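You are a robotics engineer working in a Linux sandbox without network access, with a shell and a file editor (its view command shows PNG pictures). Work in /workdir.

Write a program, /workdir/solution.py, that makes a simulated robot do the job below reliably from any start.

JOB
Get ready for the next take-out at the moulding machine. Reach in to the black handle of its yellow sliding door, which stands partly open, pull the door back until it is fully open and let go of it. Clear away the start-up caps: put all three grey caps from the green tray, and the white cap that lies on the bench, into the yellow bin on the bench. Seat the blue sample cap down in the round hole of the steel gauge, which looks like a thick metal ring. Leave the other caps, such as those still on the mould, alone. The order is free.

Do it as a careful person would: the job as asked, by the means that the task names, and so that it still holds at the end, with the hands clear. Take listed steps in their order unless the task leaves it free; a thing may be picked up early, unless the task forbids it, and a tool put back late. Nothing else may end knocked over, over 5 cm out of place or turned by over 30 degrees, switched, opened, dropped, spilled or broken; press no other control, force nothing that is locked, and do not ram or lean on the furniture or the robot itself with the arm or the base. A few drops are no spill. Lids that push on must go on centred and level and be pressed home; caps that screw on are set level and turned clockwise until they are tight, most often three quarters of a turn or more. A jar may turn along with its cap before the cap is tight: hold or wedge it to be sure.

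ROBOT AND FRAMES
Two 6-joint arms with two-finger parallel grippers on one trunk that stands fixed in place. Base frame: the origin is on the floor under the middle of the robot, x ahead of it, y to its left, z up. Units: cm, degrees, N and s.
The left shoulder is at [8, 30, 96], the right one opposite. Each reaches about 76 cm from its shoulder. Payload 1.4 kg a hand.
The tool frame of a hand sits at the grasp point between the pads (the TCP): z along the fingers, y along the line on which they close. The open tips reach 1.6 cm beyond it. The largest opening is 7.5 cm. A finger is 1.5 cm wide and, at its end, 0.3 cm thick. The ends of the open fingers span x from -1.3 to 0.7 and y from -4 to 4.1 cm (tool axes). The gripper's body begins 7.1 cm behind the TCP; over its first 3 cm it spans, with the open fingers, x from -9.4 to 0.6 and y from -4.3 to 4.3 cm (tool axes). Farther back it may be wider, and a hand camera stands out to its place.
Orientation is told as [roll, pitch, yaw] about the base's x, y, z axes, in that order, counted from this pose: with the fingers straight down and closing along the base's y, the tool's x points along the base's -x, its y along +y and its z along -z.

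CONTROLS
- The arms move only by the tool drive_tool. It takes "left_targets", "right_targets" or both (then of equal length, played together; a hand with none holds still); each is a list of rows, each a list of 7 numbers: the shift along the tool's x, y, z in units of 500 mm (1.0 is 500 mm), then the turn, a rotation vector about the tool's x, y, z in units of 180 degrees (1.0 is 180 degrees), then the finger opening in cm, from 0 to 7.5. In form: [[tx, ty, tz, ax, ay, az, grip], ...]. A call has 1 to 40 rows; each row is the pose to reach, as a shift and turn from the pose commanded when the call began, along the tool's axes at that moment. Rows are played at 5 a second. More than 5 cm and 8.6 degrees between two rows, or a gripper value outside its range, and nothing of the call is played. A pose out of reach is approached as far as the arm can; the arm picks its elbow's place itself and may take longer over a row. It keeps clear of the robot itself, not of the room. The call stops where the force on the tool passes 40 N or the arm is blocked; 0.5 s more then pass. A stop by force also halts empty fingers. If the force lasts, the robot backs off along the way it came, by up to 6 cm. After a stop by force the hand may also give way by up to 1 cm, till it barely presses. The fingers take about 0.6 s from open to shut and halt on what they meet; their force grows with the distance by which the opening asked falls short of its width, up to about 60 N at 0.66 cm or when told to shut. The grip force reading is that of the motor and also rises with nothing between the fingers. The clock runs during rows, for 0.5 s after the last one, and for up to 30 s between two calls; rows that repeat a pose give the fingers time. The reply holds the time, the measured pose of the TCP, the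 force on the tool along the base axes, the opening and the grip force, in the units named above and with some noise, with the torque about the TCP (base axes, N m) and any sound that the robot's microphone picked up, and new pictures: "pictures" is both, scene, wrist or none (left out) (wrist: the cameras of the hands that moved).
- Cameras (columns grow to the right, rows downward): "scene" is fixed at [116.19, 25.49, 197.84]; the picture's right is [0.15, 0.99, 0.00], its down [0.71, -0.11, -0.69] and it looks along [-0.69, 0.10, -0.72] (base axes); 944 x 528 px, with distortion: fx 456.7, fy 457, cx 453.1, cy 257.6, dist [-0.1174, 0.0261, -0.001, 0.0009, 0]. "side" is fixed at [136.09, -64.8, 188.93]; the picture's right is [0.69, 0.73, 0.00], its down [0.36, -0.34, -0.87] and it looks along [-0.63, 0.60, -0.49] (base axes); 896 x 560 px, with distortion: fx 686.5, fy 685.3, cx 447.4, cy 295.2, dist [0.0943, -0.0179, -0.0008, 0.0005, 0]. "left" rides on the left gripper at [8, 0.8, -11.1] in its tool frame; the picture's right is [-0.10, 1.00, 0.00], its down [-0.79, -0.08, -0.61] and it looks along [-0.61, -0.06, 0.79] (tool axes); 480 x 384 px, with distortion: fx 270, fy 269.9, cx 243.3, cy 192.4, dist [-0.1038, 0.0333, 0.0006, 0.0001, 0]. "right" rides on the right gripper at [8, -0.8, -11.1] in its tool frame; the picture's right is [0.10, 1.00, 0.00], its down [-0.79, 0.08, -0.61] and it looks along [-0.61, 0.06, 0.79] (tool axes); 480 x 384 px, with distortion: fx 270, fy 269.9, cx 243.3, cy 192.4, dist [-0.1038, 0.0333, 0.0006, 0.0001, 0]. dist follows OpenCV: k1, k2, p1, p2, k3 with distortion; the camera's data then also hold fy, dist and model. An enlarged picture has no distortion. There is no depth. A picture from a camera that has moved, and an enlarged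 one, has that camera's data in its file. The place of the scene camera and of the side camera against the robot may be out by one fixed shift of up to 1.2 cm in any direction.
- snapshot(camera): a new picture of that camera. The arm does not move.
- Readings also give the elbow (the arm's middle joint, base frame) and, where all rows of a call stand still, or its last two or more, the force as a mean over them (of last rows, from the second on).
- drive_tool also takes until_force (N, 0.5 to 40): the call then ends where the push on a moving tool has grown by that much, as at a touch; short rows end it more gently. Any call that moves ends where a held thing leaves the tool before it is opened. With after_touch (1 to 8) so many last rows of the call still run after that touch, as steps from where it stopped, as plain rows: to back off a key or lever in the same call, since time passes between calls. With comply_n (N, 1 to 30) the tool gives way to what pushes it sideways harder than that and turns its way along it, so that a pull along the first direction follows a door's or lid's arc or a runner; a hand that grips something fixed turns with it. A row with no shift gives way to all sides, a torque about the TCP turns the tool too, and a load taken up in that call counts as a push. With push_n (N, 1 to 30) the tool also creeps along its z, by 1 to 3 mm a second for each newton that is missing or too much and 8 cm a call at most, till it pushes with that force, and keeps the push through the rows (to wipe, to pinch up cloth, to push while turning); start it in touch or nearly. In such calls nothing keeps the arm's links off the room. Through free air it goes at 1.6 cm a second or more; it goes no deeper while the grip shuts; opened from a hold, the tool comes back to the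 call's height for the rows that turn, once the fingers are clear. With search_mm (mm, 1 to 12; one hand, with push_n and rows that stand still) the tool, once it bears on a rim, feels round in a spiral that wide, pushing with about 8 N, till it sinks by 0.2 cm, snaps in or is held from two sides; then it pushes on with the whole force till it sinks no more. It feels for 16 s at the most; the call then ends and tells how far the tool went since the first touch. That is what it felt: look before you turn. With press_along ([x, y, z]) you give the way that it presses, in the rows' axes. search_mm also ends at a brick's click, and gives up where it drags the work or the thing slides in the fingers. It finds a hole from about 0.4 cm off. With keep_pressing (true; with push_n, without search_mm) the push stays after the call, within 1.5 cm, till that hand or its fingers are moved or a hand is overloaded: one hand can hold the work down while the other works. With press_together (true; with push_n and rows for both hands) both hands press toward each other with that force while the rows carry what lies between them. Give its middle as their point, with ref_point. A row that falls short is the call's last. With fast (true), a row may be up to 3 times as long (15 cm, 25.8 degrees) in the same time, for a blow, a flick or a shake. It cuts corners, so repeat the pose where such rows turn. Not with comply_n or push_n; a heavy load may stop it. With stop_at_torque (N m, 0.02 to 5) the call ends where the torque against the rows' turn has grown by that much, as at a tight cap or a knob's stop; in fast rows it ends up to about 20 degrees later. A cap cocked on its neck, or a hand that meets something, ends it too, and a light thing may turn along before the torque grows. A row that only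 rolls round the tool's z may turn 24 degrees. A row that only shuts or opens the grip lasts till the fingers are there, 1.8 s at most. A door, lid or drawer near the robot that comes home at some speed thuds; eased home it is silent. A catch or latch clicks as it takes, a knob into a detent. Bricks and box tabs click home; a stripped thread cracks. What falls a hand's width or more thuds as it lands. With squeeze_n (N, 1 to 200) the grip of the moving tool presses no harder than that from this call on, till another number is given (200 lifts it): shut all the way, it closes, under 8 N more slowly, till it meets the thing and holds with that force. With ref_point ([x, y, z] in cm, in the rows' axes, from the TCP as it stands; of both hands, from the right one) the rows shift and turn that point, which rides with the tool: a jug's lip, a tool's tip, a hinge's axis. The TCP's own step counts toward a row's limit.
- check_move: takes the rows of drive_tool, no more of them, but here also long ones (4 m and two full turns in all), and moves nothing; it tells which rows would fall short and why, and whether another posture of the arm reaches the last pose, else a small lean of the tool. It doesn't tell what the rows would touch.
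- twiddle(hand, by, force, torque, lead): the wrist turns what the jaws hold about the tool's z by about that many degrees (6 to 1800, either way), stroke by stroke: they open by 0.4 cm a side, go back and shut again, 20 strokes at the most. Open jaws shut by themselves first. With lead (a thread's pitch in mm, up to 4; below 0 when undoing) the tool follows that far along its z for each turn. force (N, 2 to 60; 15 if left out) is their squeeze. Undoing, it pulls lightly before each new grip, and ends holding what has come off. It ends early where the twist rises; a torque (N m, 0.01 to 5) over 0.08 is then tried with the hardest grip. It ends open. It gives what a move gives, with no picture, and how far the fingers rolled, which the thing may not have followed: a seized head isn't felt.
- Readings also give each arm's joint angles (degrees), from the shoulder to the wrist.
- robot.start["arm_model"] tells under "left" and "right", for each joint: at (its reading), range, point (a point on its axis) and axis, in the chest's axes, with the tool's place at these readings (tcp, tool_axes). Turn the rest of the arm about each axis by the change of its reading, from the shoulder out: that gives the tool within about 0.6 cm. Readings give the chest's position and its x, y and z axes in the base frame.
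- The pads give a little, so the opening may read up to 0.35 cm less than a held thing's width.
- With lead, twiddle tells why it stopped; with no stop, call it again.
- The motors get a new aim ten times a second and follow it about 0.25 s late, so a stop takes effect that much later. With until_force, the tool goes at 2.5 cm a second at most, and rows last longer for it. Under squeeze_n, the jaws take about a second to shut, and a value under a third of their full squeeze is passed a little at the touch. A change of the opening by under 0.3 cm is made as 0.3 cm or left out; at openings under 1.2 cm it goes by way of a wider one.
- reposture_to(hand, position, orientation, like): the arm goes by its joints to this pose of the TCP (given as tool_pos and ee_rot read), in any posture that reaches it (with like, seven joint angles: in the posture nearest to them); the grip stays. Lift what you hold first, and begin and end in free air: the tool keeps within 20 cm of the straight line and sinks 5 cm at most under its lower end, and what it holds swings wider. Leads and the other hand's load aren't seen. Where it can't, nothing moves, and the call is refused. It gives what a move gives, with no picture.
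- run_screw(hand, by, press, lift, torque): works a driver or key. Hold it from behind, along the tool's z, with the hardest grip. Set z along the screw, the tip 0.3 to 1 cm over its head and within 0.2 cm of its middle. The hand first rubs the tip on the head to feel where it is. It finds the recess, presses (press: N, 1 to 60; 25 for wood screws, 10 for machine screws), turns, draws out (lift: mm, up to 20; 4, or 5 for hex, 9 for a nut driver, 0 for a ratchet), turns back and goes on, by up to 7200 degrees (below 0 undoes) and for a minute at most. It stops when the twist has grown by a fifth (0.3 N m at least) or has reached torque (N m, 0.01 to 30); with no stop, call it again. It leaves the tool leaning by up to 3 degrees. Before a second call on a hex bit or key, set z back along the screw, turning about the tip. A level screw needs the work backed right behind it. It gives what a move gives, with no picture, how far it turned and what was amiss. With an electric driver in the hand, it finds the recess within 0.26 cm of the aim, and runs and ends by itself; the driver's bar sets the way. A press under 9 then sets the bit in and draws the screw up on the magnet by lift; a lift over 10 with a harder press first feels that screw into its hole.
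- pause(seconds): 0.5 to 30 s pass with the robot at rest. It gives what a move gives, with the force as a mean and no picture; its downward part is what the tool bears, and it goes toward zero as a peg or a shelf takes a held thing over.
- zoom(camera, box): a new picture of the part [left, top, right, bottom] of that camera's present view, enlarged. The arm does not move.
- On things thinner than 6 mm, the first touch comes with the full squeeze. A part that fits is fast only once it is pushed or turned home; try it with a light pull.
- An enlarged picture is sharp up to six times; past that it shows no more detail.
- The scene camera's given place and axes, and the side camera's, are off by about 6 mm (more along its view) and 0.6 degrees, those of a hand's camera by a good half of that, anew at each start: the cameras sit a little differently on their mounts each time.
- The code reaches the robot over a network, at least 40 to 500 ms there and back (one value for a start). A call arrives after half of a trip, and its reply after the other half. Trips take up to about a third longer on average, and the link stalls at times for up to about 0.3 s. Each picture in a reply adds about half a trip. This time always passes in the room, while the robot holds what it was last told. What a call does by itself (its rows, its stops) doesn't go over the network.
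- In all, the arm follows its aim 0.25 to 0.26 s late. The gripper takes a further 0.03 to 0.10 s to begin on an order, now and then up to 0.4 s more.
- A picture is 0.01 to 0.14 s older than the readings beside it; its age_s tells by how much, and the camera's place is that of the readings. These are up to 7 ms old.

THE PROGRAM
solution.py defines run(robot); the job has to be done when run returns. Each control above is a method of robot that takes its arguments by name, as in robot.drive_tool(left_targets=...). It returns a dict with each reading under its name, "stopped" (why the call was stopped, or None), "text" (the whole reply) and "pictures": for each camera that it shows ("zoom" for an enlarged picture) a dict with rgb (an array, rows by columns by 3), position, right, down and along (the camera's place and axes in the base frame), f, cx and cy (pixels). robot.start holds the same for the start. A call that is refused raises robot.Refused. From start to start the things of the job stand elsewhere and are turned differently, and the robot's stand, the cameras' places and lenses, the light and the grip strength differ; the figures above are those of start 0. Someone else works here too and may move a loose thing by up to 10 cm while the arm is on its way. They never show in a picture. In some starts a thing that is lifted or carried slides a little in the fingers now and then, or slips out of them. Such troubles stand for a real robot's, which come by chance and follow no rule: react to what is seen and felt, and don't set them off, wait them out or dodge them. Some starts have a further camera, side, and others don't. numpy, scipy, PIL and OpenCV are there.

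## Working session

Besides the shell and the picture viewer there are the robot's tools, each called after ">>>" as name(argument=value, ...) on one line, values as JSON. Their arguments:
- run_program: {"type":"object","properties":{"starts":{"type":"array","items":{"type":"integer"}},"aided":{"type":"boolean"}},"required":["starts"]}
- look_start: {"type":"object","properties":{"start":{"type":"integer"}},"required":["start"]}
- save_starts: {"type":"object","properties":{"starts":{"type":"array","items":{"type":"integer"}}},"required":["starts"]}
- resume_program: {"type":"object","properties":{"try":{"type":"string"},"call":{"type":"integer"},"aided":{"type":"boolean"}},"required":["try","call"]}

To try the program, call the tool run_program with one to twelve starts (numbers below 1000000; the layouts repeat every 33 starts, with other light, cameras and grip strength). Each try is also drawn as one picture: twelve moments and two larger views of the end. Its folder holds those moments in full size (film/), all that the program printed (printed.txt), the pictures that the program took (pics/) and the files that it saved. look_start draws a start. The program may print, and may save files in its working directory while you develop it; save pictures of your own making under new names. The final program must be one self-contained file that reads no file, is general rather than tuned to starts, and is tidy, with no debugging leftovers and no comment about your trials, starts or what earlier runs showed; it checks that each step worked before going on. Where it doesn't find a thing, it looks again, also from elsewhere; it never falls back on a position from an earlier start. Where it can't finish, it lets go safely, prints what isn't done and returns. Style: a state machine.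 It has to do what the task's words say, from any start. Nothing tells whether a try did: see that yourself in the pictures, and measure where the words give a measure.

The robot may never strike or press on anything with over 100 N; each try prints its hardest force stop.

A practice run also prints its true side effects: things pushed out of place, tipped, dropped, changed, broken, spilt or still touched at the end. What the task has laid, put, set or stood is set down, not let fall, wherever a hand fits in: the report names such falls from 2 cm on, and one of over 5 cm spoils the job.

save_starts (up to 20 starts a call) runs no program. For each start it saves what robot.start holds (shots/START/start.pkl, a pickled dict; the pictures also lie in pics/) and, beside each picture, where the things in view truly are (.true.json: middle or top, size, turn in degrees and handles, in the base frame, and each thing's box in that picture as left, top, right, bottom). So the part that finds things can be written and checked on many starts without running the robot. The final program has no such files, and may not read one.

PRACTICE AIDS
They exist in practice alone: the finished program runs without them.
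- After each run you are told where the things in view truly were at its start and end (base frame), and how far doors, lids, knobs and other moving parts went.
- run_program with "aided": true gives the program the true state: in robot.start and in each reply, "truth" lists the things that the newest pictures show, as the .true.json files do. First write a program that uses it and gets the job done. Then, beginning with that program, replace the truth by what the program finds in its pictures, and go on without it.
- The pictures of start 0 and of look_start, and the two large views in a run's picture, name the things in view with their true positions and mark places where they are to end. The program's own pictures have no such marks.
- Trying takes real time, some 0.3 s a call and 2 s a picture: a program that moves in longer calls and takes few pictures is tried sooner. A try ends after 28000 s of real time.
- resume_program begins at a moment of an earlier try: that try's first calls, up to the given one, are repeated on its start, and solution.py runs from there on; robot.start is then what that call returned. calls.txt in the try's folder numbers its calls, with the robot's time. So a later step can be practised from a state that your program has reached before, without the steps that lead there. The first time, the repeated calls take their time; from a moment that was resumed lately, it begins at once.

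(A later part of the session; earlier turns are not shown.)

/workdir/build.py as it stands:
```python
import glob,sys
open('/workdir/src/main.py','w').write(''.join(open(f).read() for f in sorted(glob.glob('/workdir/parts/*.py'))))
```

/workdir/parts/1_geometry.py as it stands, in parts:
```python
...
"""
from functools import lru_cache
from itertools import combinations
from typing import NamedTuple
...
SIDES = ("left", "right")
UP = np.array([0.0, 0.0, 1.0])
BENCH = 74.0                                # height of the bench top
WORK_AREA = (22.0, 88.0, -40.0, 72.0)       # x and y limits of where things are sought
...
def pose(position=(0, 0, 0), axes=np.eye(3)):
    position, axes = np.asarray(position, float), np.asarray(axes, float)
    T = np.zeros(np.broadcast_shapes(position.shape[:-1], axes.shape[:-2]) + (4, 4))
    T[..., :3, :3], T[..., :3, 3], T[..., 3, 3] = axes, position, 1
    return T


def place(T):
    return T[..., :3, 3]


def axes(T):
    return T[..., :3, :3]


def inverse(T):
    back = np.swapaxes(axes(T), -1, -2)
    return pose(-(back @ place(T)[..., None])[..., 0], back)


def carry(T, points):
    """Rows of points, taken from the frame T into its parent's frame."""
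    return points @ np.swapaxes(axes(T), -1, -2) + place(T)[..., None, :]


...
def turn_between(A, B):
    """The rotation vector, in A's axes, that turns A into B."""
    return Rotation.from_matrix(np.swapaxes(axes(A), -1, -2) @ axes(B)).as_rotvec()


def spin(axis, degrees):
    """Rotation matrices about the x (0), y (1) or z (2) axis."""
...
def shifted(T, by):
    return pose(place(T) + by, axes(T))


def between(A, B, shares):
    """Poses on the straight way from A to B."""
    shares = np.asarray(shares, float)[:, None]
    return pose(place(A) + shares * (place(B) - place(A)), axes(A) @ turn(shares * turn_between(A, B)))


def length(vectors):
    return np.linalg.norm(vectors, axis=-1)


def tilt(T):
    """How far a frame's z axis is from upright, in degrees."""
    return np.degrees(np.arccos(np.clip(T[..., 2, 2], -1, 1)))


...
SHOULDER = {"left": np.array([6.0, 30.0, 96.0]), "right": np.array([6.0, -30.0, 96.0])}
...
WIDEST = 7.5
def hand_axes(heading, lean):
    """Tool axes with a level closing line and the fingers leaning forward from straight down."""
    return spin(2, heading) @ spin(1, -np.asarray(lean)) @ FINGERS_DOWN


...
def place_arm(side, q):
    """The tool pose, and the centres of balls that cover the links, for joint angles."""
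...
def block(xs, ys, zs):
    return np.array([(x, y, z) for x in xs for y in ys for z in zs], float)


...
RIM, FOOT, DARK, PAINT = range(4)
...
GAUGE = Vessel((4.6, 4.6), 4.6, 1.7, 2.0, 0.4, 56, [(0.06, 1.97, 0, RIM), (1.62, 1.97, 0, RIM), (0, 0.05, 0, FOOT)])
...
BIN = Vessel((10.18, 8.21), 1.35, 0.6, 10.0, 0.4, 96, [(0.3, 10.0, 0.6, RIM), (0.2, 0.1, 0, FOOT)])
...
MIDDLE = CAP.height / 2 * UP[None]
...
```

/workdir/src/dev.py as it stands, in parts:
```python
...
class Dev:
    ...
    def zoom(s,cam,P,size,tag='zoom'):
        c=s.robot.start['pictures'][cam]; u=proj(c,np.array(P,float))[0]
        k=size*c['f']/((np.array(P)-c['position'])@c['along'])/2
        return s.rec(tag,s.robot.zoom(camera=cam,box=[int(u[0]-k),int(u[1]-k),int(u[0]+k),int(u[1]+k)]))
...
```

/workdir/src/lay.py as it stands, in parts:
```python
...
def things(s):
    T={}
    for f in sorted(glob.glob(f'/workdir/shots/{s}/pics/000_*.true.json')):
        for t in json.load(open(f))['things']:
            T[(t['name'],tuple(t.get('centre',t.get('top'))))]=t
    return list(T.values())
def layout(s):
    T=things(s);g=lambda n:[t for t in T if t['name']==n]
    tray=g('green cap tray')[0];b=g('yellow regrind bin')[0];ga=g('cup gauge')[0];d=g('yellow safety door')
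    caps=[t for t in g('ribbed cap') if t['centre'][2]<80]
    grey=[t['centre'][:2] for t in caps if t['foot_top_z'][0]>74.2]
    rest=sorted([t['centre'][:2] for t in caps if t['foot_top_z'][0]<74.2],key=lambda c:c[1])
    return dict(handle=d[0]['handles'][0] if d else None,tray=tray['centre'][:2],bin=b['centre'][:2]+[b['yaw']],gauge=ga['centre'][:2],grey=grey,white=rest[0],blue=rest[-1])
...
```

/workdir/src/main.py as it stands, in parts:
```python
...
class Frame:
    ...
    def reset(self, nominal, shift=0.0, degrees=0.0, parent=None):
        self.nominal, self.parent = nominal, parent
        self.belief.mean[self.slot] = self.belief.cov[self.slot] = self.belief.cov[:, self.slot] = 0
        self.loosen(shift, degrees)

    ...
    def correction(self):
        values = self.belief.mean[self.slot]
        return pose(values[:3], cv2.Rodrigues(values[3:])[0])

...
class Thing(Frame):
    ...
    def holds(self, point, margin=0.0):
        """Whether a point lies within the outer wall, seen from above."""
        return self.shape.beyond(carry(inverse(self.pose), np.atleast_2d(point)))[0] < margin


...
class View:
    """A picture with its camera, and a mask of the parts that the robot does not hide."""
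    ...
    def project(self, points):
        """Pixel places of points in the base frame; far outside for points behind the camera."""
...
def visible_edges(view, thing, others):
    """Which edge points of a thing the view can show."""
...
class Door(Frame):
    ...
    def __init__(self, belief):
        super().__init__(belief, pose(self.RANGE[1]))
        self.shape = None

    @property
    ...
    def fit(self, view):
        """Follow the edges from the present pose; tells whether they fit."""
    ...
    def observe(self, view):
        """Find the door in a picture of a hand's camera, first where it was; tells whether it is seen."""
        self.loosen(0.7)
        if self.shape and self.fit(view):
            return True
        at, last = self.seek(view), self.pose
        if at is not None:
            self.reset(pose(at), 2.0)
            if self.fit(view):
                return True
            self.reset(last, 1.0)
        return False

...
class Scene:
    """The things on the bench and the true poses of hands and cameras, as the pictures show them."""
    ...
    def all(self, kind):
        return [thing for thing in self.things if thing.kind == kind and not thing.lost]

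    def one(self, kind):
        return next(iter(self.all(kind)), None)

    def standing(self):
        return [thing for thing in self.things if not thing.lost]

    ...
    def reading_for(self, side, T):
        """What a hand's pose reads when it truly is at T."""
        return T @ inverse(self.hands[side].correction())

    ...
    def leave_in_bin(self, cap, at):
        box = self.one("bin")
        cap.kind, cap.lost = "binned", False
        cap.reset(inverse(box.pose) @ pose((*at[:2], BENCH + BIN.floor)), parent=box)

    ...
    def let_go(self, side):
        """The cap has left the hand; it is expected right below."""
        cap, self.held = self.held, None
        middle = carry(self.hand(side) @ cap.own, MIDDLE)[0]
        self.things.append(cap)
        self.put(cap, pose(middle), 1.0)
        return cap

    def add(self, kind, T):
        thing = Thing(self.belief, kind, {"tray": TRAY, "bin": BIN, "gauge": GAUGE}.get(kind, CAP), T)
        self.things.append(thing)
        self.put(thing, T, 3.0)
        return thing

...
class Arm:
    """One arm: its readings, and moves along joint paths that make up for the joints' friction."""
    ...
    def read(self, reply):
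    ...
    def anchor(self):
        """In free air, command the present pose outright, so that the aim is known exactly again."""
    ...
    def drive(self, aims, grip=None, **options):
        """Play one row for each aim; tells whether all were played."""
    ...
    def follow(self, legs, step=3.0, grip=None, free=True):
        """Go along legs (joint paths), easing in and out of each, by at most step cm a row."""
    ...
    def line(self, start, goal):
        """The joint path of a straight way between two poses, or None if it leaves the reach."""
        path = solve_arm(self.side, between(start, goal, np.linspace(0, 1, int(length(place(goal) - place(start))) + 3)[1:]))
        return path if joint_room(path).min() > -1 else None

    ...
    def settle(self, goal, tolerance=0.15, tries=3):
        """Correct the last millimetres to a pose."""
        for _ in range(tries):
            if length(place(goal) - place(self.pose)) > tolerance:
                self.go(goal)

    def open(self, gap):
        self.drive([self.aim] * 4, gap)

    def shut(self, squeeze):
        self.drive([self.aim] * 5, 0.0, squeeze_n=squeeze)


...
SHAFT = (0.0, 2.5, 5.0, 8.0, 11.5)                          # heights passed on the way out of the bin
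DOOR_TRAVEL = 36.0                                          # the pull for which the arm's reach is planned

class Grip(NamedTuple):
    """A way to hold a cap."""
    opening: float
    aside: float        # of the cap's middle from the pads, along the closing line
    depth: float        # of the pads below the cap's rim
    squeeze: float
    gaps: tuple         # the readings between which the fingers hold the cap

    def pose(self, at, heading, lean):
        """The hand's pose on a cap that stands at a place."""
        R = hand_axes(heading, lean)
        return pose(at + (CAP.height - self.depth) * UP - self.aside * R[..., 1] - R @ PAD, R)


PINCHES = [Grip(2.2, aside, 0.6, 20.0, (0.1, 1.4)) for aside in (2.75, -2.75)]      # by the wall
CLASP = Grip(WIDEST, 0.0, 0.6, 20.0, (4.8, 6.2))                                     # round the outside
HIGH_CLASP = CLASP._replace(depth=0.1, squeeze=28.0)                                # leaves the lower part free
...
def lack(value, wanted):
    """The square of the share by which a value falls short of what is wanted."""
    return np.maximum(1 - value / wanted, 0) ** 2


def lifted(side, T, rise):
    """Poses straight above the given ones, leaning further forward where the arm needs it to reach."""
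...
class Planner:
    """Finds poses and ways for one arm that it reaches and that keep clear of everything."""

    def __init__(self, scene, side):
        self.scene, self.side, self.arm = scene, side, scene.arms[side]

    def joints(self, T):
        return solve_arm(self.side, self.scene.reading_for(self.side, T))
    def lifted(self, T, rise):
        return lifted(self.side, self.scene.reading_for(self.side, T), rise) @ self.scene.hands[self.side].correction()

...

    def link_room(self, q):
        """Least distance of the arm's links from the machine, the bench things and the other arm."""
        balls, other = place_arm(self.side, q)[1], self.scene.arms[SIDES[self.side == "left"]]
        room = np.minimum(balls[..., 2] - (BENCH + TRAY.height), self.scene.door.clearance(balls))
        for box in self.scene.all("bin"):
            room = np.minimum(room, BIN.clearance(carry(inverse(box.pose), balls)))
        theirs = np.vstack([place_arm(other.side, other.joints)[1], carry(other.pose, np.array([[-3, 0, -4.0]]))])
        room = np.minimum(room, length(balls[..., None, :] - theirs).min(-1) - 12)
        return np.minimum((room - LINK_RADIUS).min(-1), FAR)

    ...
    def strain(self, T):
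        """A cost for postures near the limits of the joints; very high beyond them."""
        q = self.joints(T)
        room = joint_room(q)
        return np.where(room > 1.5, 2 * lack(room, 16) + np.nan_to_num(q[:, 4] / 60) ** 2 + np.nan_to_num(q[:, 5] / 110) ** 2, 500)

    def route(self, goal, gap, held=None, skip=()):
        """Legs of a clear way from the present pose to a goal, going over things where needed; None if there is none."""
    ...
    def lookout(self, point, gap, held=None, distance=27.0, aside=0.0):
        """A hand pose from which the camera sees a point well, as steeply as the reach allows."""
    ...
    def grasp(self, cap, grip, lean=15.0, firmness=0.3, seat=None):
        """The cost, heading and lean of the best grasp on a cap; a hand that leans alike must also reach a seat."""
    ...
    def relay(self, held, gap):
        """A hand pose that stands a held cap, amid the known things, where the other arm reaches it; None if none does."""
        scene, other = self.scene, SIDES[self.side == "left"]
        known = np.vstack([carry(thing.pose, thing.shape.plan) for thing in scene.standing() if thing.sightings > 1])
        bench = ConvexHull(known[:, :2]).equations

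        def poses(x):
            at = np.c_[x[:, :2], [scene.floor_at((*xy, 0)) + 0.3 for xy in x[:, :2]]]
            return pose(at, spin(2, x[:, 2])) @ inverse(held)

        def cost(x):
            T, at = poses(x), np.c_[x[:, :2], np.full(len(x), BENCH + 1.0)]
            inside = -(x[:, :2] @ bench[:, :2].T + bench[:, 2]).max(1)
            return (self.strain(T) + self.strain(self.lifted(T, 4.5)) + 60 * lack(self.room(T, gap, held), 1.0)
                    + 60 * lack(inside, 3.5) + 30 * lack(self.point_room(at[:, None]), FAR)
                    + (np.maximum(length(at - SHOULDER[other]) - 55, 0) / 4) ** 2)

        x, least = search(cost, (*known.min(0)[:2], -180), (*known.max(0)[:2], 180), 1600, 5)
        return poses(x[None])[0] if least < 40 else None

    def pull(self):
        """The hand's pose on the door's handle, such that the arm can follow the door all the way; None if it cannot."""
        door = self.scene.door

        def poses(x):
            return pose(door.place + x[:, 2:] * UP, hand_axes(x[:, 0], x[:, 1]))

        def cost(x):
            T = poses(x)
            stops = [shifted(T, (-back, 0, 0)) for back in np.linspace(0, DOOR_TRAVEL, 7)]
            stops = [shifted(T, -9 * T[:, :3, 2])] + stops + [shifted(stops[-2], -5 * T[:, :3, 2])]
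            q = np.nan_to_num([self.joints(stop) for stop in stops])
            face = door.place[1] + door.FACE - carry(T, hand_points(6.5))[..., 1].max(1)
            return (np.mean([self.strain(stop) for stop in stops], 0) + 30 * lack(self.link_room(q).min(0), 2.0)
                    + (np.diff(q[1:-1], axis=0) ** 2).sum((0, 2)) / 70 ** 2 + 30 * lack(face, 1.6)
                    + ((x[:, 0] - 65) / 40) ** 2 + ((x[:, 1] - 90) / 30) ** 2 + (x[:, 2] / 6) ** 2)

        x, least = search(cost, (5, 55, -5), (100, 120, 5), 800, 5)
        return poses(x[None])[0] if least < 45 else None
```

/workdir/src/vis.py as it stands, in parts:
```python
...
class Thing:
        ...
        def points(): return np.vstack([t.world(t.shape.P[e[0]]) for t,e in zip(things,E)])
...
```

```bash
cd /workdir && cat > parts/7_job.py <<'E'


# ----------------------------------------------------------------------------- the job

START_UP_CAPS = 4
TASKS = {"caps": "put the three grey caps and the white cap into the bin",
         "sample": "seat the blue cap in the gauge",
         "door": "pull the door fully open"}
PATIENCE = 9                            # setbacks after which a task is given up
PARK = {"left": (0, -10, 80, 60, 0, 0), "right": (-50, -10, 80, 60, 0, 0)}
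DOOR_LOOKOUTS = (((36, 26, 114), 42, 65), ((30, 28, 116), 65, 70), ((42, 22, 116), 30, 72))


class Setback(Exception):
    """A step did not work out."""


class Job:
    """The state machine.  Each state is a method that returns the next state, or None at the end."""

    def __init__(self, robot):
        self.robot = robot
        self.arms = {side: Arm(robot, side) for side in SIDES}
        self.scene = Scene(robot.start, self.arms)
        self.side, self.task, self.cap, self.grip = "right", "door", None, None
        self.done, self.setbacks = set(), Counter()
        self.delivered, self.inspections, self.relayed = 0, 0, set()

    def run(self):
        state = self.begin
        while state:
            try:
                state = state()
            except (Setback, self.robot.Refused) as trouble:
                print(f"Setback in {state.__name__}: {trouble}")
                self.setbacks[self.task] += 1
                if state == self.finish:
                    state = None
                else:
                    state = self.recover if self.setbacks[self.task] < PATIENCE + 4 else self.finish
        for task in TASKS:
            if task not in self.done:
                print("Not done:", TASKS[task])

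    # ------------------------------------------------------------------------- moving and looking

    @property
    def arm(self):
        return self.arms[self.side]

    @property
    def planner(self):
        return Planner(self.scene, self.side)

    @property
    def hand(self):
        return self.scene.hand(self.side)

    @property
    def held(self):
        """The pose of the cap in the hand, if there is one."""
        return self.scene.held.own if self.scene.held else None

    def travel(self, goal, opening=None, skip=()):
        """Take the hand to a pose along a clear way."""
        self.arm.anchor()
        legs = self.planner.route(goal, max(self.arm.gap, opening or 0), self.held, skip)
        if legs is None:
            raise Setback("no clear way")
        for leg in legs if self.scene.held else [None]:
            if not self.arm.follow(legs if leg is None else [leg], grip=opening):
                raise Setback("the arm was stopped on its way")
            self.check_hold()

    def slide(self, *poses, step=1.0):
        """Take the hand straight from pose to pose, close to things."""
        stops = [self.arm.pose] + [self.scene.reading_for(self.side, T) for T in poses]
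        lines = [self.arm.line(a, b) for a, b in zip(stops, stops[1:])]
        if any(line is None for line in lines):
            raise Setback("out of reach")
        if not self.arm.follow([np.vstack(lines)], step, free=False):
            raise Setback("the arm was stopped close to its goal")

    def rise(self, *heights):
        self.slide(*(self.planner.lifted(self.hand, height) for height in heights))

    def park(self):
        if np.abs(self.arm.joints - PARK[self.side]).max() > 5:
            self.travel(place_arm(self.side, np.array(PARK[self.side], float))[0] @ self.scene.hands[self.side].correction())

    def use(self, side):
        """Work with one arm, the other being out of the way."""
        if side != self.side:
            self.park()
            self.side = side

    def view(self):
        return self.scene.view(self.side, self.robot.snapshot(camera=self.side)["pictures"][self.side])

    def look(self, focus=None):
        self.scene.observe(self.view(), focus)

    def look_at(self, thing, distance=27.0):
        """Look at a thing from above, and from other sides if it does not show; tells whether it is seen."""
        for aside in (0, 35, -35):
            goal = self.planner.lookout(thing.place + thing.shape.height / 2 * UP, self.arm.gap, self.held, distance, aside)
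            if goal is not None:
                self.travel(goal)
                self.look(thing)
                if thing.seen or thing.lost:
                    break
        return thing.seen

    def survey(self):
        """Look at the bench with the fixed cameras."""
        x0, x1, y0, y1 = WORK_AREA
        corners = block((x0, x1), (y0, min(y1, self.scene.door.wall)), (BENCH, BENCH + BIN.height))
        for name, picture in self.robot.start["pictures"].items():
            if name not in SIDES:
                pixels = np.clip(View(picture, self.scene.cameras[name]).project(corners), 0, picture["rgb"].shape[1::-1])
                box = np.r_[pixels.min(0), pixels.max(0)].astype(int).tolist()
                self.scene.observe(self.scene.view(name, self.robot.zoom(camera=name, box=box)["pictures"]["zoom"]))

    def seek(self, find, name):
        """What find() gives, after looking with the fixed cameras and then all over the bench if it gives nothing."""
        if not find():
            self.park()
            self.survey()
        spots = [np.array([x, y, BENCH]) for y in (52, 32, 12, -6, -24) for x in (38, 62) if y < self.scene.door.wall - 5]
        for spot in spots:
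            if find():
                break
            if not self.scene.held:
                self.use("left" if spot[1] > 0 else "right")
            if (goal := self.planner.lookout(spot, self.arm.gap, self.held, 33.0)) is not None:
                self.travel(goal)
                self.look()
        if not find():
            self.setbacks[self.task] += PATIENCE // 3
            raise Setback(f"{name} is not to be seen")
        return find()

    def known(self, kind):
        return self.seek(lambda: self.scene.one(kind), f"the {kind}")

    def check_hold(self):
        """Make sure that a cap in the hand is still there."""
        if self.scene.held and not self.grip.gaps[0] < self.arm.gap < self.grip.gaps[1]:
            self.cap = self.scene.let_go(self.side)
            self.cap.fallen = True
            raise Setback("the cap has slipped from the fingers")

    def release(self):
        self.check_hold()
        self.arm.open(self.grip.released)
        return self.scene.let_go(self.side)

    # ------------------------------------------------------------------------- states: the whole

    def begin(self):
        for name, picture in sorted(self.robot.start["pictures"].items(), key=lambda item: item[0] in SIDES):
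            self.scene.observe(self.scene.view(name, picture))
        return self.find_door

    def find_door(self):
        """The door also tells where the machine is, so it is sought first."""
        self.use("left")
        for at, heading, lean in DOOR_LOOKOUTS:
            self.travel(pose(at, hand_axes(heading, lean)))
            if self.scene.door.observe(self.view()):
                for thing in self.scene.things:
                    thing.lost |= thing.place[1] > self.scene.door.wall - 2
                return self.choose
        raise Setback("the door is not to be seen")

    def choose(self):
        if not self.scene.door.found:
            return self.find_door if self.setbacks["door"] < 3 else self.finish
        for self.task, state in zip(TASKS, (self.pick_start_up_cap, self.pick_sample, self.grip_handle)):
            if self.task not in self.done and self.setbacks[self.task] < PATIENCE:
                return state
        return self.inspect

    def recover(self):
        """Get clear of whatever the hand is close to, and go on."""
        self.arm.relax()
        if self.task == "door" and self.scene.door.found:
            self.leave_handle()
        elif not self.scene.held and self.arm.grip < PINCHES[0].opening:
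            self.arm.open(min(self.arm.gap + 1.5, WIDEST))
        if self.hand[2, 3] < BENCH + BIN.height + 3:
            self.rise(2.0, min(BENCH + BIN.height + 4 - self.hand[2, 3], 11.0) + 1)
        self.check_hold()
        if not self.scene.held:
            return self.choose
        if self.setbacks[self.task] >= PATIENCE:
            return self.set_aside
        return self.deliver if self.task == "caps" else self.offer_sample

    def inspect(self):
        """Make sure that the work on the bench still holds."""
        self.park()
        self.survey()
        self.inspections += 1
        before, gauge, blue = set(self.done), self.scene.one("gauge"), self.scene.one("blue")
        if gauge and blue and not gauge.holds(blue.place, -3.0):
            self.done.discard("sample")
        if self.scene.most_in_bin < START_UP_CAPS and any(cap.sightings > 1 for cap in self.scene.all("plain")):
            self.done.discard("caps")
            self.delivered = min(self.delivered, START_UP_CAPS - 1)
        return self.choose if self.done != before and self.inspections < 3 else self.finish

    def finish(self):
        if self.scene.held or self.arm.grip < 0.5:
            self.arm.open(min(self.arm.gap + 1.5, WIDEST))
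            self.scene.held = None
        self.park()

    # ------------------------------------------------------------------------- states: taking a cap

    def next_cap(self):
        """The start-up cap to take next: the surest, and of those the one that stands most freely."""
        tray = self.scene.one("tray") or self.scene.one("bin")
        return min(self.scene.all("plain"), default=None,
                   key=lambda cap: (cap.sightings < 2 and not cap.fallen, length(cap.place - tray.place)))

    def pick_start_up_cap(self):
        self.known("bin")
        if self.cap and self.cap.fallen and self.cap.kind == "plain" and not self.cap.lost and not self.cap.seen:
            self.cap.lost = not self.look_at(self.cap, 32.0)
        if max(self.delivered, self.scene.most_in_bin) >= START_UP_CAPS:
            self.done.add("caps")
            return self.choose
        self.cap = self.seek(lambda: self.scene.most_in_bin >= START_UP_CAPS or self.next_cap(), "a start-up cap")
        if self.cap is True:
            self.cap = None
            return self.choose
        options = []
        grips = [CLASP] + PINCHES if self.cap.fallen else PINCHES
        for side in sorted(SIDES, key=lambda side: length(SHOULDER[side] - self.cap.place) - 8 * (side == self.side)):
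            planner = Planner(self.scene, side)
            for wish, grip in product(((15.0, 0.3), (38.0, 2.0)), grips):
                cost, heading, lean = planner.grasp(self.cap, grip, *wish)
                if cost < 45 and not (options and min(options)[0] < 7):
                    drop = planner.drop(inverse(grip.pose(np.zeros(3), heading, lean)), grip.released)[0]
                    blind = 40 * (self.cap.fallen and grip is not CLASP)
                    options.append((cost + min(drop, 55 - lean / 8) + blind, side, grip, (lean, 2.0)))
        if not options:
            self.cap.lost = self.cap.sightings < 2 or not self.look_at(self.cap)
            raise Setback("no grasp for the cap")
        _, side, self.grip, wish = min(options)
        self.use(side)
        self.take(wish)
        return self.deliver

    def pick_sample(self):
        gauge, self.cap, self.grip = self.known("gauge"), self.known("blue"), HIGH_CLASP
        self.use(min(SIDES, key=lambda side: length(SHOULDER[side] - gauge.place)))
        if gauge.holds(self.cap.place, -2.6):
            return self.check_sample
        self.take((15.0, 0.3, gauge))
        return self.offer_sample

    def take(self, wish):
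        """Grasp the chosen cap, looking again at each step nearer, and lift it."""
        cap, grip, planned = self.cap, self.grip, None
        if not self.look_at(cap):
            cap.lost = True
            raise Setback("the cap is no longer at its place")
        for _ in range(4):
            if planned is not None and length(cap.place - planned) < 1.0:
                break
            planned = cap.place
            cost, heading, lean = self.planner.grasp(cap, grip, *wish)
            if cost > 50:
                raise Setback("no grasp for the cap where it is now")
            self.travel(self.planner.lifted(grip.pose(cap.place, heading, lean), 4.5), grip.opening)
            self.look(cap)
            if not cap.seen and not self.look_at(cap):
                raise Setback("the cap is no longer at its place")
        goal = grip.pose(cap.place, heading, lean)
        self.slide(self.planner.lifted(goal, 2.5), goal, step=0.7)
        self.arm.settle(self.scene.reading_for(self.side, goal), 0.15, 2)
        if self.hand[2, 3] - goal[2, 3] > 0.5:
            cap.fallen = True
            raise Setback("the fingers do not get down beside the cap")
        self.arm.shut(grip.squeeze)
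        if not grip.gaps[0] < self.arm.gap < grip.gaps[1]:
            raise Setback("the fingers have missed the cap")
        self.scene.take(cap, self.side, -grip.aside * -1)
        self.rise(2.0, 4.5)
        self.check_hold()

    # ------------------------------------------------------------------------- states: clearing caps away

    def deliver(self):
        box = self.known("bin")
        if self.scene.held not in self.relayed and self.other_arm_is_better():
            return self.set_aside
        if not self.look_at(box, 30.0):
            raise Setback("the bin is no longer at its place")
        for _ in range(3):
            planned, held = box.pose, self.held
            cost, goal = self.planner.drop(held, self.grip.released)
            if cost > 150:
                raise Setback("no way into the bin")
            self.travel(self.planner.lifted(goal, SHAFT[-1]))
            self.look(box)
            if box.lost:
                raise Setback("the bin is no longer at its place")
            if length(carry(box.pose, BIN.plan) - carry(planned, BIN.plan)).max() + length(place(self.held - held)) < 0.8:
                break
        goal = box.pose @ inverse(planned) @ goal
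        self.slide(*(self.planner.lifted(goal, height) for height in SHAFT[-2::-1]))
        self.arm.settle(self.scene.reading_for(self.side, goal), 0.25, 1)
        if self.hand[2, 3] - goal[2, 3] > 1.0:
            raise Setback("the hand does not get down into the bin")
        cap = self.release()
        self.scene.leave_in_bin(cap, cap.place)
        self.delivered += 1
        self.rise(*SHAFT[1:])
        self.look()
        return self.choose

    def other_arm_is_better(self):
        """Whether this arm can hardly set a cap down in the bin, while the other one can."""
        own = self.planner.drop(self.held, self.grip.released)[0]
        other = Planner(self.scene, SIDES[self.side == "left"])
        return own > 45 and any(other.drop(inverse(grip.pose(np.zeros(3), 0, 38)), grip.released, alone=True)[0] < own - 15
                                for grip in PINCHES)

    def set_aside(self):
        """Stand the cap where the other arm can take it over."""
        self.relayed.add(self.scene.held)
        for _ in range(2):
            goal = self.planner.relay(self.held, self.grip.released)
            if goal is None:
                raise Setback("no place to stand the cap")
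            self.travel(self.planner.lifted(goal, 6.0))
            self.look()
            if self.planner.room(goal[None], self.grip.released, self.held)[0] > 0.5:
                break
        self.slide(self.planner.lifted(goal, 3.0), goal, step=0.7)
        self.release()
        self.rise(2.5, 5.0)
        return self.choose

    # ------------------------------------------------------------------------- states: the sample cap

    def over_gauge(self, height, heading):
        """The hand's pose that holds the cap level and centred, its underside so far over the gauge's top."""
        return pose(self.scene.one("gauge").place + (GAUGE.height + height) * UP, spin(2, heading)) @ inverse(self.held)

    def offer_sample(self):
        gauge = self.known("gauge")
        if not self.look_at(gauge, 22.0):
            raise Setback("the gauge is no longer at its place")
        for _ in range(3):
            planned, self.heading = gauge.place, self.planner.seat(self.held)
            self.travel(self.planner.lifted(self.over_gauge(0.0, self.heading), 2.5))
            self.look(gauge)
            if not gauge.seen:
                raise Setback("the gauge is no longer at its place")
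            if length(gauge.place - planned) < 1.5:
                break
        return self.insert_sample

    def insert_sample(self):
        gauge = self.scene.one("gauge")
        self.slide(self.over_gauge(0.7, self.heading), step=0.5)
        self.look(gauge)
        self.check_hold()
        if not (gauge.seen and self.scene.held.seen):
            raise Setback("the cap and the gauge are not both to be seen")
        goal = self.over_gauge(0.15, self.heading)
        self.slide(goal, step=0.3)
        self.arm.settle(self.scene.reading_for(self.side, goal), 0.1, 2)
        self.arm.drive([self.arm.aim] * 3, push_n=8, search_mm=4, press_along=(-UP @ axes(self.arm.aim)).tolist())
        self.check_hold()
        if (self.hand @ self.held)[2, 3] > BENCH + GAUGE.height - 0.7:
            raise Setback("the cap does not go into the hole")
        self.release()
        self.arm.relax()
        self.rise(2.0, 5.0)
        return self.check_sample

    def check_sample(self):
        gauge = self.known("gauge")
        if not self.look_at(gauge, 20.0):
            raise Setback("the gauge is no longer at its place")
        self.done.add("sample")
        return self.choose

    # ------------------------------------------------------------------------- states: the door

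    def grip_handle(self):
        self.use("left")
        door, goal = self.scene.door, self.planner.pull()
        if goal is None:
            raise Setback("the arm cannot follow the door")
        on_door = inverse(door.pose) @ goal
        for back in (17.0, 8.0):
            self.travel(pose(door.place) @ on_door @ pose((0, 0, -back)), 6.5)
            if not door.observe(self.view()):
                door.found = False
                raise Setback("the handle is not to be seen")
        goal = pose(door.place) @ on_door
        self.slide(goal @ pose((0, 0, -4.0)), goal)
        self.arm.settle(self.scene.reading_for(self.side, goal), 0.25, 1)
        self.arm.shut(40.0)
        if not 2.4 < self.arm.gap < 3.9:
            raise Setback("the fingers have missed the handle")
        return self.pull_door

    def pull_door(self):
        """Pull in short steps until the hand no longer follows and the force has risen."""
        arm, door = self.arm, self.scene.door
        start, handle, stalls = arm.pose[0, 3], door.place, 0
        while stalls < 2:
            before = arm.pose[0, 3]
            played = arm.drive([shifted(arm.aim, (-0.4 * k, 0, 0)) for k in (1, 2, 3)])
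            door.reset(pose(handle + (arm.pose[0, 3] - start, 0, 0)), 1.0)
            if not 2.4 < arm.gap < 3.9:
                raise Setback("the handle has slipped from the fingers")
            if start - arm.aim[0, 3] > DOOR_TRAVEL + 12:
                raise Setback("the door has not come to its stop")
            stalled = before - arm.pose[0, 3] < 0.4 and arm.force[0] > 20
            stalls = stalls + 1 if stalled else 0 if played else 2
        arm.relax()
        stop = self.hand[0, 3]
        self.leave_handle()
        if not door.observe(self.view()) or door.place[0] > stop + 1.5:
            raise Setback("the door has not stayed at its stop")
        self.done.add("door")
        return self.choose

    def leave_handle(self):
        if length(place(self.hand)[:2] - self.scene.door.place[:2]) < 5:
            self.arm.open(6.5)
            self.slide(self.hand @ pose((0, 0, -3.0)), self.hand @ pose((0, 0, -6.5)))


def run(robot):
    Job(robot).run()
E
python3 - <<'E'
p='/workdir/parts/7_job.py';s=open(p).read()
s=s.replace("-grip.aside * -1","grip.aside")
open(p,'w').write(s)
p='/workdir/parts/1_geometry.py';s=open(p).read()
s=s.replace("from functools import lru_cache\nfrom itertools import combinations","from collections import Counter\nfrom functools import lru_cache\nfrom itertools import combinations, product")
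open(p,'w').write(s)
p='/workdir/parts/3_door.py';s=open(p).read()
s=s.replace("        self.shape = None\n","        self.shape, self.found = None, False\n").replace("if self.shape and self.fit(view):","if self.found and self.fit(view):")
s=s.replace('''            if self.fit(view):
                return True
            self.reset(last''','''            if self.fit(view):
                self.found = True
                return True
            self.reset(last''')
open(p,'w').write(s)
p='/workdir/parts/6_plan.py';s=open(p).read()
s=s.replace('''    opening: float
    aside''','''    opening: float      # before taking hold
    released: float     # the opening that lets go
    aside''')
s=s.replace("Grip(2.2, aside,","Grip(2.2, 1.5, aside,").replace("Grip(WIDEST, 0.0,","Grip(WIDEST, 6.5, 0.0,")
s=s.replace('''    def __init__(self, scene, side):
        self.scene, self.side, self.arm = scene, side, scene.arms[side]
''','''    def __init__(self, scene, side):
        self.scene, self.side, self.arm = scene, side, scene.arms[side]
        self.other = SIDES[side == "left"]
''')
s=s.replace('''    def link_room(self, q):
        """Least distance of the arm's links from the machine, the bench things and the other arm."""
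        balls, other = place_arm(self.side, q)[1], self.scene.arms[SIDES[self.side == "left"]]
''','''    def link_room(self, q):
        """Least distance of the arm's links from the machine, the bench things and the other, parked arm."""
        balls = place_arm(self.side, q)[1]
''')
s=s.replace('''        theirs = np.vstack([place_arm(other.side, other.joints)[1], carry(other.pose, np.array([[-3, 0, -4.0]]))])
''','''        hand, theirs = place_arm(self.other, PARK[self.other])
        theirs = np.vstack([theirs, carry(hand, np.array([[-3, 0, -4.0]]))])
''')
s=s.replace("DOOR_TRAVEL = 36.0 ",'''PARK = {"left": np.array([0.0, -10, 80, 60, 0, 0]), "right": np.array([-50.0, -10, 80, 60, 0, 0])}     # joint angles
DOOR_TRAVEL = 36.0 ''')
s=s.replace('''        scene, other = self.scene, SIDES[self.side == "left"]
''','''        scene = self.scene
''').replace("SHOULDER[other]","SHOULDER[self.other]")
s=s.replace('''    def pull(self):''','''    def seat(self, held):
        """The heading of a held cap at which the arm best brings it down into the gauge."""
        gauge, headings = self.scene.one("gauge"), np.arange(-180, 180, 4.0)
        low, high = (pose(gauge.place + z * UP, spin(2, headings)) @ inverse(held) for z in (GAUGE.floor, GAUGE.height + 1))
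        room = self.room(shifted(low, 0.7 * UP), 6.5, skip=[gauge])
        return headings[np.argmin(self.strain(low) + self.strain(high) + 60 * lack(room, 1.5))]

    def pull(self):''')
open(p,'w').write(s)
p='/workdir/parts/7_job.py';s=open(p).read()
s=s.replace('''PARK = {"left": (0, -10, 80, 60, 0, 0), "right": (-50, -10, 80, 60, 0, 0)}\n''','')
s=s.replace("np.array(PARK[self.side], float)","PARK[self.side]").replace(", alone=True","")
s=s.replace('Planner(self.scene, SIDES[self.side == "left"])','Planner(self.scene, self.planner.other)')
s=s.replace('''self.side, self.task, self.cap, self.grip = "right", "door", None, None''','''self.side, self.task, self.cap, self.grip, self.heading = "right", "door", None, None, 0.0''')
open(p,'w').write(s)
p='/workdir/parts/5_arm.py';s=open(p).read()
s=s.replace('''    def open(self, gap):''','''    def relax(self):
        """Take the aim back to where the hand is, so that it no longer presses on anything."""
        way = length(place(self.pose) - place(self.aim)) / 0.6 + length(turn_between(self.aim, self.pose)) / 0.03
        self.drive(list(between(self.aim, self.pose, np.linspace(0, 1, int(way) + 2)[1:])))

    def open(self, gap):''')
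open(p,'w').write(s)
E
cat > src/rec.py <<'E'
import pickle,time,numpy as np,cv2,main
from main import *
class Rec:
    """development wrapper that records every call"""
    def __init__(s,robot): s.robot=robot;s.start=robot.start;s.Refused=robot.Refused;s.log=[('start',{},robot.start)];s.n=0;s.truth={};s.keep(robot.start);s.f=open('trace.txt','w');s.t=0
    def keep(s,r):
        if r.get('truth'): s.truth=r['truth']
    def __getattr__(s,name):
        def call(**kw):
            s.n+=1;r=getattr(s.robot,name)(**kw);s.log.append((name,kw,r));s.keep(r);s.t=r.get('time',s.t)
            if r.get('stopped') or 'push_n' in kw: s.say('   !',r.get('stopped'),r['text'][:r['text'].find('time')][:300].replace('\n',' '))
            return r
        return call
    def say(s,*a): print('%3d %5.0f'%(s.n,s.t),*a,file=s.f,flush=True)
    def save(s): pickle.dump(s.log,open('log.pkl','wb'))
def draw(view,sc,k=1):
    im=cv2.resize((view.image*(0.6+0.4*view.free[...,None])).astype(np.uint8)[...,::-1],None,fx=k,fy=k,interpolation=cv2.INTER_CUBIC)
    for t in sc.things+([sc.held] if sc.held else []):
        ok=visible_edges(view,t,sc.standing()) if t is not sc.held else t.shape.kinds==RIM
        col=(255,0,255) if t.lost else (0,0,255) if t.seen else (0,200,255)
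        if ok.any():
          for u in (view.project(carry(t.pose,t.shape.points[ok]))+.5)*k-.5: cv2.circle(im,tuple((u*8).astype(int).tolist()),8,col,-1,cv2.LINE_AA,3)
    return im
def angles(T):
    R=axes(T);return np.round([np.degrees(np.arctan2(-R[0,1],R[1,1])),np.degrees(np.arctan2(-R[2,0],-R[2,2])),np.degrees(np.arcsin(R[2,1]))]).astype(int).tolist()
def traced(robot,Base=None):
    import os;os.makedirs('ov',exist_ok=True)
    np.set_printoptions(precision=2,suppress=True,linewidth=200)
    rec=Rec(robot);job=(Base or Job)(rec);sc=job.scene;O=sc.observe
    def observe(view,focus=None):
        t=time.process_time();O(view,focus);cv2.imwrite('ov/%03d%s.jpg'%(rec.n,'' if rec.n else '_%d'%len(os.listdir('ov'))),draw(view,sc))
        tr=[np.array(x['centre']) for x in rec.truth if x['name'] in('ribbed cap','cup gauge','green cap tray','yellow regrind bin')]
        def d(th):
            e=min([(th.place-c)[:2] for c in tr],key=length,default=None)
            return '%s%s(%.1f,%.1f)'%(th.kind[:3],'*' if th is focus else '',*th.place[:2])+('' if e is None or th is not focus else 'err(%.2f,%.2f)'%tuple(e))
        rec.say('   look',' '.join(d(th) for th in sc.things if th.seen),'| lost',[th.kind for th in sc.things if th.lost],'inbin',sc.most_in_bin,
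            *(['held',sc.held.seen,np.round(carry(sc.held.own,MIDDLE)[0],2),'tilt %.0f'%tilt(sc.held.pose)] if sc.held else []))
    sc.observe=observe
    def wrap(name):
        f=getattr(job,name)
        def g(*a,**k):
            if name not in('release','take'):rec.say(name,job.side)
            else: rec.say('  ',name,job.side,place(job.hand),angles(job.hand),'gap',job.arm.gap,*([ 'cap z %.2f tilt %.0f'%(carry(job.hand@job.held,MIDDLE)[0,2],tilt(job.hand@job.held))] if sc.held else []))
            try: return f(*a,**k)
            except (Setback,robot.Refused) as e:
                if name not in('release','take'):rec.say('SETBACK',e,place(job.hand),'gap',job.arm.gap)
                raise
        g.__name__=name;setattr(job,name,g)
    for n in 'find_door recover inspect finish pick_start_up_cap pick_sample deliver set_aside offer_sample insert_sample check_sample press_sample grip_handle pull_door release'.split():
        if hasattr(job,n):wrap(n)
    t=time.time()
    try: job.run()
    finally: rec.say('end, real %.0f s cpu %.0f'%(time.time()-t,time.process_time()));rec.save()
E
cat > solution.py <<'E'
import sys; sys.path.insert(0,'/workdir/src')
from rec import traced
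def run(robot): traced(robot)
E
python3 build.py && python3 -c "
import sys;sys.path.insert(0,'src');import rec"
```

```text
(no output)
```

>>> run_program(starts=[0], aided=true)

```text
start 0: the program ran to its end; ended at 435 s after 168 calls; force stops 1, the hardest at 44 N; side effects: ring gauge was pushed out of place; picture: runs/013_start0/film.png
truly, at the start (base frame, cm): yellow safety door middle [6.4, 70.6, 151.0], slid to 50.0 (shut 0.0, open 82.0); ribbed cap middle [47.0, 26.9, 75.7], turned 0.0 degrees; yellow regrind bin middle [62.6, -1.3, 79.0], turned 0.0 degrees; ribbed cap middle [53.5, 27.2, 75.7], turned 40.0 degrees; ribbed cap middle [47.2, 20.4, 75.7], turned 80.0 degrees; ribbed cap middle [46.0, 38.0, 75.3], turned 68.0 degrees; bore of the cup gauge top [59.0, 40.4, 74.4], turned 0.0 degrees; ribbed cap middle [33.7, 10.9, 75.3], turned 164.0 degrees; green cap tray middle [57.0, 21.4, 75.7], turned 0.0 degrees; cup gauge middle [59.0, 40.4, 75.0], turned 0.0 degrees; left bench drawer middle [65.0, 8.3, 61.6], slid to 0.0 (shut 0.0, open 36.0)
truly, at the end (base frame, cm): yellow safety door middle [6.4, 70.6, 151.0], slid to 50.0 (shut 0.0, open 82.0); ribbed cap middle [67.0, 2.6, 75.7], turned -81.0 degrees; yellow regrind bin middle [62.6, -1.3, 79.0], turned 0.0 degrees; ribbed cap middle [59.2, 2.8, 75.7], turned 44.0 degrees; ribbed cap middle [58.1, -4.1, 75.7], turned 86.0 degrees; ribbed cap middle [17.5, 39.6, 1.3], turned 38.0 degrees; bore of the cup gauge top [65.9, 40.8, 74.4], turned -4.0 degrees; ribbed cap middle [67.9, -4.7, 75.7], turned 177.0 degrees; green cap tray middle [57.0, 21.4, 75.7], turned 0.0 degrees; cup gauge middle [65.9, 40.8, 75.0], turned -4.0 degrees
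truly, parts that move: yellow safety door slides from 0 (shut) to 820 (open) mm: 500 at the start, 500 to 500 on the way, 500 at the end; left bench drawer slides from 0 (shut) to 360 (open) mm: 0 at the start, 0 to 0 on the way, 0 at the end
Setback in insert_sample: the cap does not go into the hole
Setback in offer_sample: the gauge is no longer at its place
Setback in insert_sample: the cap and the gauge are not both to be seen
Setback in offer_sample: the gauge is no longer at its place
Setback in offer_sample: the gauge is no longer at its place
Setback in offer_sample: the gauge is no longer at its place
Setback in offer_sample: the gauge is no longer at its place
Setback in offer_sample: the gauge is no longer at its place
Setback in offer_sample: the gauge is no longer at its place
Setback in set_aside: no place to stand the cap
Setback in set_aside: no place to stand the cap
Setback in set_aside: no place to stand the cap
Setback in set_aside: no place to stand the cap
Setback in finish: the arm was stopped on its way
Not done: seat the blue cap in the gauge
Not done: pull the door fully open
```

```bash
cd /workdir && cat runs/013_start0/trace.txt | cut -c1-230; ls runs/013_start0/ov
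```

```text
  0     0    look tra(59.5,22.1) bin(64.5,-0.4) gau(60.9,40.9) blu(48.3,38.6) pla(35.9,11.8) pla(49.0,27.8) | lost [] inbin 0
  0     0    look tra(59.2,21.8) bin(64.3,-0.7) gau(61.0,40.6) blu(48.2,38.3) pla(35.7,11.6) pla(49.0,27.4) pla(55.5,27.7) pla(49.2,20.9) | lost [] inbin 0
  0     0    look bin(64.1,-1.1) | lost [] inbin 0
  0     0    look tra(57.6,21.5) bin(63.0,-1.0) gau(59.4,40.2) blu(46.6,37.9) pla(34.4,11.1) pla(47.5,27.0) pla(54.0,27.3) pla(47.7,20.5) | lost [] inbin 0
  0     0 find_door right
  5    17 pick_start_up_cap left
  7    23    look tra(57.5,21.5) bin(62.9,-0.9) gau(59.3,40.3) blu(46.5,38.0) pla(47.4,27.1) pla*(53.8,27.4)err(0.32,0.17) pla(47.6,20.5) | lost [] inbin 0
  9    27    look tra(57.5,21.5) bin(62.9,-1.0) gau(59.3,40.3) pla(47.4,27.0) pla*(53.9,27.3)err(0.35,0.08) pla(47.6,20.5) | lost [] inbin 0
 12    35 deliver left
 14    40    look tra(57.4,21.5) bin*(62.9,-1.0)err(0.28,0.28) | lost [] inbin 0 held True [-0.22  2.66  1.33] tilt 14
 16    45    look tra(57.4,21.4) bin*(62.8,-1.0)err(0.24,0.32) | lost [] inbin 0 held True [-0.22  2.66  1.29] tilt 19
 18    51    release left [58.36  0.57 78.06] [0, 29, -4] gap 0.34 cap z 76.85 tilt 14
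 21    57    look tra(57.4,21.4) bin(62.8,-1.0) | lost [] inbin 1
 21    57 pick_start_up_cap left
 23    63    look tra(57.3,21.5) bin(62.8,-0.9) gau(59.1,40.3) blu(46.3,38.0) pla(47.3,27.0) pla*(47.5,20.6)err(0.31,0.20) | lost [] inbin 1
 25    67    look tra(57.3,21.5) bin(62.8,-0.9) pla(47.3,27.0) pla*(47.6,20.5)err(0.39,0.06) | lost [] inbin 1
 29    76 deliver left
 31    80    look tra(57.3,21.5) bin*(62.9,-1.0)err(0.26,0.28) | lost [] inbin 1 held True [-0.06  2.66  1.56] tilt 14
 33    86    look bin*(62.7,-1.1)err(0.15,0.16) | lost [] inbin 1 held True [-0.13  2.66  1.64] tilt 30
 35    92    release left [57.7  -6.35 79.34] [-6, 29, -21] gap 0.31 cap z 77.10 tilt 24
 38    98    look bin(62.8,-1.1) | lost [] inbin 1
 38    98 pick_start_up_cap left
 40   105    look tra(57.3,21.5) bin(62.8,-0.8) gau(59.1,40.3) blu(46.3,38.0) pla*(47.2,27.0)err(0.18,0.12) | lost [] inbin 1
 42   108    look tra(57.3,21.5) bin(62.8,-0.9) gau(59.1,40.3) blu(46.3,38.0) pla*(47.3,26.9)err(0.29,-0.01) | lost [] inbin 1
 45   116 deliver left
 47   121    look tra(57.3,21.5) bin*(62.8,-1.0)err(0.20,0.27) | lost [] inbin 1 held True [-0.12  2.66  1.47] tilt 15
 49   128    look bin*(63.0,-1.0)err(0.41,0.30) | lost [] inbin 1 held True [-0.15  2.64  1.49] tilt 37
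 51   134    release left [64.75  2.7  77.55] [-88, 19, 28] gap 0.31 cap z 77.58 tilt 31
 54   140    look bin(63.0,-1.1) | lost [] inbin 1
 54   140 pick_start_up_cap left
 57   165    look tra(57.1,21.6) blu(46.1,38.1) pla*(33.8,11.3)err(0.07,0.36) | lost [] inbin 1
 59   169    look tra(57.0,21.6) pla*(33.6,11.7)err(-0.08,0.80) | lost [] inbin 1
 62   177 deliver right
 64   182    look tra(57.0,21.5) bin*(62.7,-1.0)err(0.09,0.26) gau(58.9,40.3) | lost [] inbin 3 held True [-0.31 -2.67  1.12] tilt 11
 66   189    look tra(57.1,21.5) bin*(62.5,-1.1)err(-0.06,0.17) blu(46.1,38.1) | lost [] inbin 3 held True [-0.32 -2.66  0.96] tilt 33
 68   195    release right [65.16 -4.07 76.85] [78, 23, -22] gap 0.39 cap z 77.16 tilt 29
 71   200    look tra(57.0,21.6) bin(62.6,-1.1) blu(46.1,38.1) | lost [] inbin 3
 71   200 pick_start_up_cap right
 71   200 pick_sample right
 74   213    look tra(54.3,21.7) blu*(45.3,38.0)err(-0.65,-0.03) | lost [] inbin 3
 76   216    look tra(54.8,21.9) gau(58.9,40.4) blu*(46.3,38.2)err(0.32,0.22) | lost [] inbin 3
 78   218    look tra(54.7,21.9) gau(58.9,40.4) blu*(46.3,38.2)err(0.28,0.23) | lost [] inbin 3
 83   228 offer_sample left
 85   230    look tra(54.8,21.9) gau*(58.7,40.4)err(-0.29,-0.04) | lost [] inbin 3 held True [0.22 0.   1.78] tilt 2
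 87   232    look tra(54.8,21.9) gau*(58.7,40.7)err(-0.25,0.35) pla(85.2,19.9) | lost [] inbin 3 held True [0.26 0.01 1.73] tilt 2
 87   232 insert_sample left
 89   234    look tra(54.8,21.9) gau*(58.7,40.8)err(-0.13,0.36) pla(85.1,19.9) | lost [] inbin 3 held True [0.29 0.01 1.69] tilt 0
 92   256    ! None 
 92   256 SETBACK the cap does not go into the hole [58.63 40.78 78.35] gap 5.63
 92   256 recover left
 94   262 offer_sample left
 96   265    look tra(54.8,21.9) pla(85.3,19.9) | lost [] inbin 3 held True [0.29 0.02 1.68] tilt 2
 98   268    look tra(54.8,21.8) | lost [] inbin 3 held True [0.29 0.01 1.63] tilt 7
100   272    look tra(54.8,21.8) bin(62.6,-1.1) gau*(57.5,40.6)err(-0.07,0.29) | lost [] inbin 3 held True [0.3  0.01 1.61] tilt 7
102   276    look tra(54.7,21.8) | lost [] inbin 3 held True [0.3  0.04 1.57] tilt 5
102   276 SETBACK the gauge is no longer at its place [53.18 40.16 78.68] gap 5.63
102   276 recover left
104   283 offer_sample left
106   285    look tra(54.8,21.8) gau*(58.4,40.1)err(-1.19,-0.01) pla(85.3,20.0) | lost [] inbin 3 held True [0.22 0.01 1.62] tilt 22
108   288    look tra(54.9,21.8) gau*(58.4,39.7)err(-2.06,-0.51) pla(85.5,20.1) | lost [] inbin 3 held True [0.3  0.01 1.42] tilt 2
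108   288 insert_sample left
110   293    look tra(55.0,21.8) pla(85.6,20.2) | lost [] inbin 3 held True [0.04 0.   1.03] tilt 5
110   293 SETBACK the cap and the gauge are not both to be seen [55.72 39.8  76.16] gap 5.63
110   293 recover left
112   300 offer_sample left
114   302    look tra(55.1,21.8) | lost [] inbin 3 held True [ 0.02 -0.02  1.54] tilt 39
116   306    look tra(55.1,21.8) | lost [] inbin 3 held True [ 0.34 -0.07  1.22] tilt 38
118   311    look tra(55.0,21.8) bin(62.7,-1.0) | lost [] inbin 3 held True [ 0.32 -0.15  1.11] tilt 39
118   311 SETBACK the gauge is no longer at its place [53.36 38.57 79.28] gap 5.63
118   311 recover left
120   319 offer_sample left
122   322    look tra(55.0,21.8) gau*(62.4,40.8)err(-1.45,0.28) | lost [] inbin 3 held True [ 0.22 -0.25  1.01] tilt 38
126   329    look tra(55.1,21.8) | lost [] inbin 3 held True [ 0.42 -0.08  0.79] tilt 9
126   329 SETBACK the gauge is no longer at its place [58.25 40.27 76.37] gap 5.63
126   329 recover left
128   336 offer_sample left
130   340    look tra(55.2,21.8) | lost [] inbin 3 held True [0.39 0.01 0.32] tilt 32
132   343    look tra(55.2,21.8) | lost [] inbin 3 held True [ 0.5  -0.    0.29] tilt 30
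134   348    look tra(55.2,21.8) bin(62.8,-0.9) | lost [] inbin 3 held True [ 0.56 -0.01  0.33] tilt 29
134   348 SETBACK the gauge is no longer at its place [56.03 41.03 78.69] gap 5.6
134   348 recover left
136   355 offer_sample left
138   358    look tra(55.2,21.8) pla(85.9,20.1) | lost [] inbin 3 held True [ 0.58 -0.02  0.29] tilt 31
140   361    look tra(55.2,21.8) | lost [] inbin 3 held False [ 0.58 -0.02  0.29] tilt 29
142   366    look tra(55.2,21.8) bin(62.8,-0.9) | lost [] inbin 3 held True [ 0.74 -0.01  0.08] tilt 30
142   366 SETBACK the gauge is no longer at its place [56.12 40.85 78.65] gap 5.63
142   366 recover left
144   373 offer_sample left
146   376    look tra(55.2,21.8) | lost [] inbin 3 held False [ 0.73 -0.01  0.08] tilt 30
148   379    look tra(55.2,21.8) | lost [] inbin 3 held True [ 0.17  0.23 -0.59] tilt 27
150   384    look tra(55.2,21.8) bin(62.9,-0.9) | lost [] inbin 3 held False [ 0.17  0.23 -0.59] tilt 29
150   384 SETBACK the gauge is no longer at its place [55.9  40.72 78.34] gap 5.6
150   384 recover left
152   392 offer_sample left
154   394    look tra(55.2,21.8) | lost [] inbin 3 held True [-0.15  0.03 -0.92] tilt 26
156   398    look tra(55.2,21.8) | lost [] inbin 3 held True [ 0.1   0.14 -0.63] tilt 27
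158   402    look tra(55.2,21.8) bin(62.9,-0.9) | lost [] inbin 3 held True [ 0.12 -0.48 -0.73] tilt 29
158   402 SETBACK the gauge is no longer at its place [55.85 40.69 78.58] gap 5.6
158   402 recover left
160   410 set_aside left
160   410 SETBACK no place to stand the cap [50.22 40.02 82.54] gap 5.6
160   410 recover left
162   418 set_aside left
162   418 SETBACK no place to stand the cap [43.01 39.46 84.05] gap 5.6
162   418 recover left
164   426 set_aside left
164   426 SETBACK no place to stand the cap [35.96 39.22 84.1 ] gap 5.6
164   426 recover left
166   431 set_aside left
166   431 SETBACK no place to stand the cap [30.03 39.4  75.5 ] gap 5.6
166   431 finish left
168   435    ! stopped in row 2 (left hand): the force on the tool passed its limit at 44 N (the readings are from after the stop); the commanded pose is now the measured one 
168   435 SETBACK the arm was stopped on its way [30.09 39.37 75.47] gap 7.11
168   435 end, real 821 s cpu 77
000_0.jpg
000_1.jpg
000_2.jpg
000_3.jpg
007.jpg
009.jpg
014.jpg
016.jpg
021.jpg
023.jpg
025.jpg
031.jpg
033.jpg
038.jpg
040.jpg
042.jpg
047.jpg
049.jpg
054.jpg
057.jpg
059.jpg
064.jpg
066.jpg
071.jpg
074.jpg
076.jpg
078.jpg
085.jpg
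087.jpg
089.jpg
096.jpg
098.jpg
100.jpg
102.jpg
106.jpg
108.jpg
110.jpg
114.jpg
116.jpg
118.jpg
122.jpg
126.jpg
130.jpg
132.jpg
134.jpg
138.jpg
140.jpg
142.jpg
146.jpg
148.jpg
150.jpg
154.jpg
156.jpg
158.jpg
```

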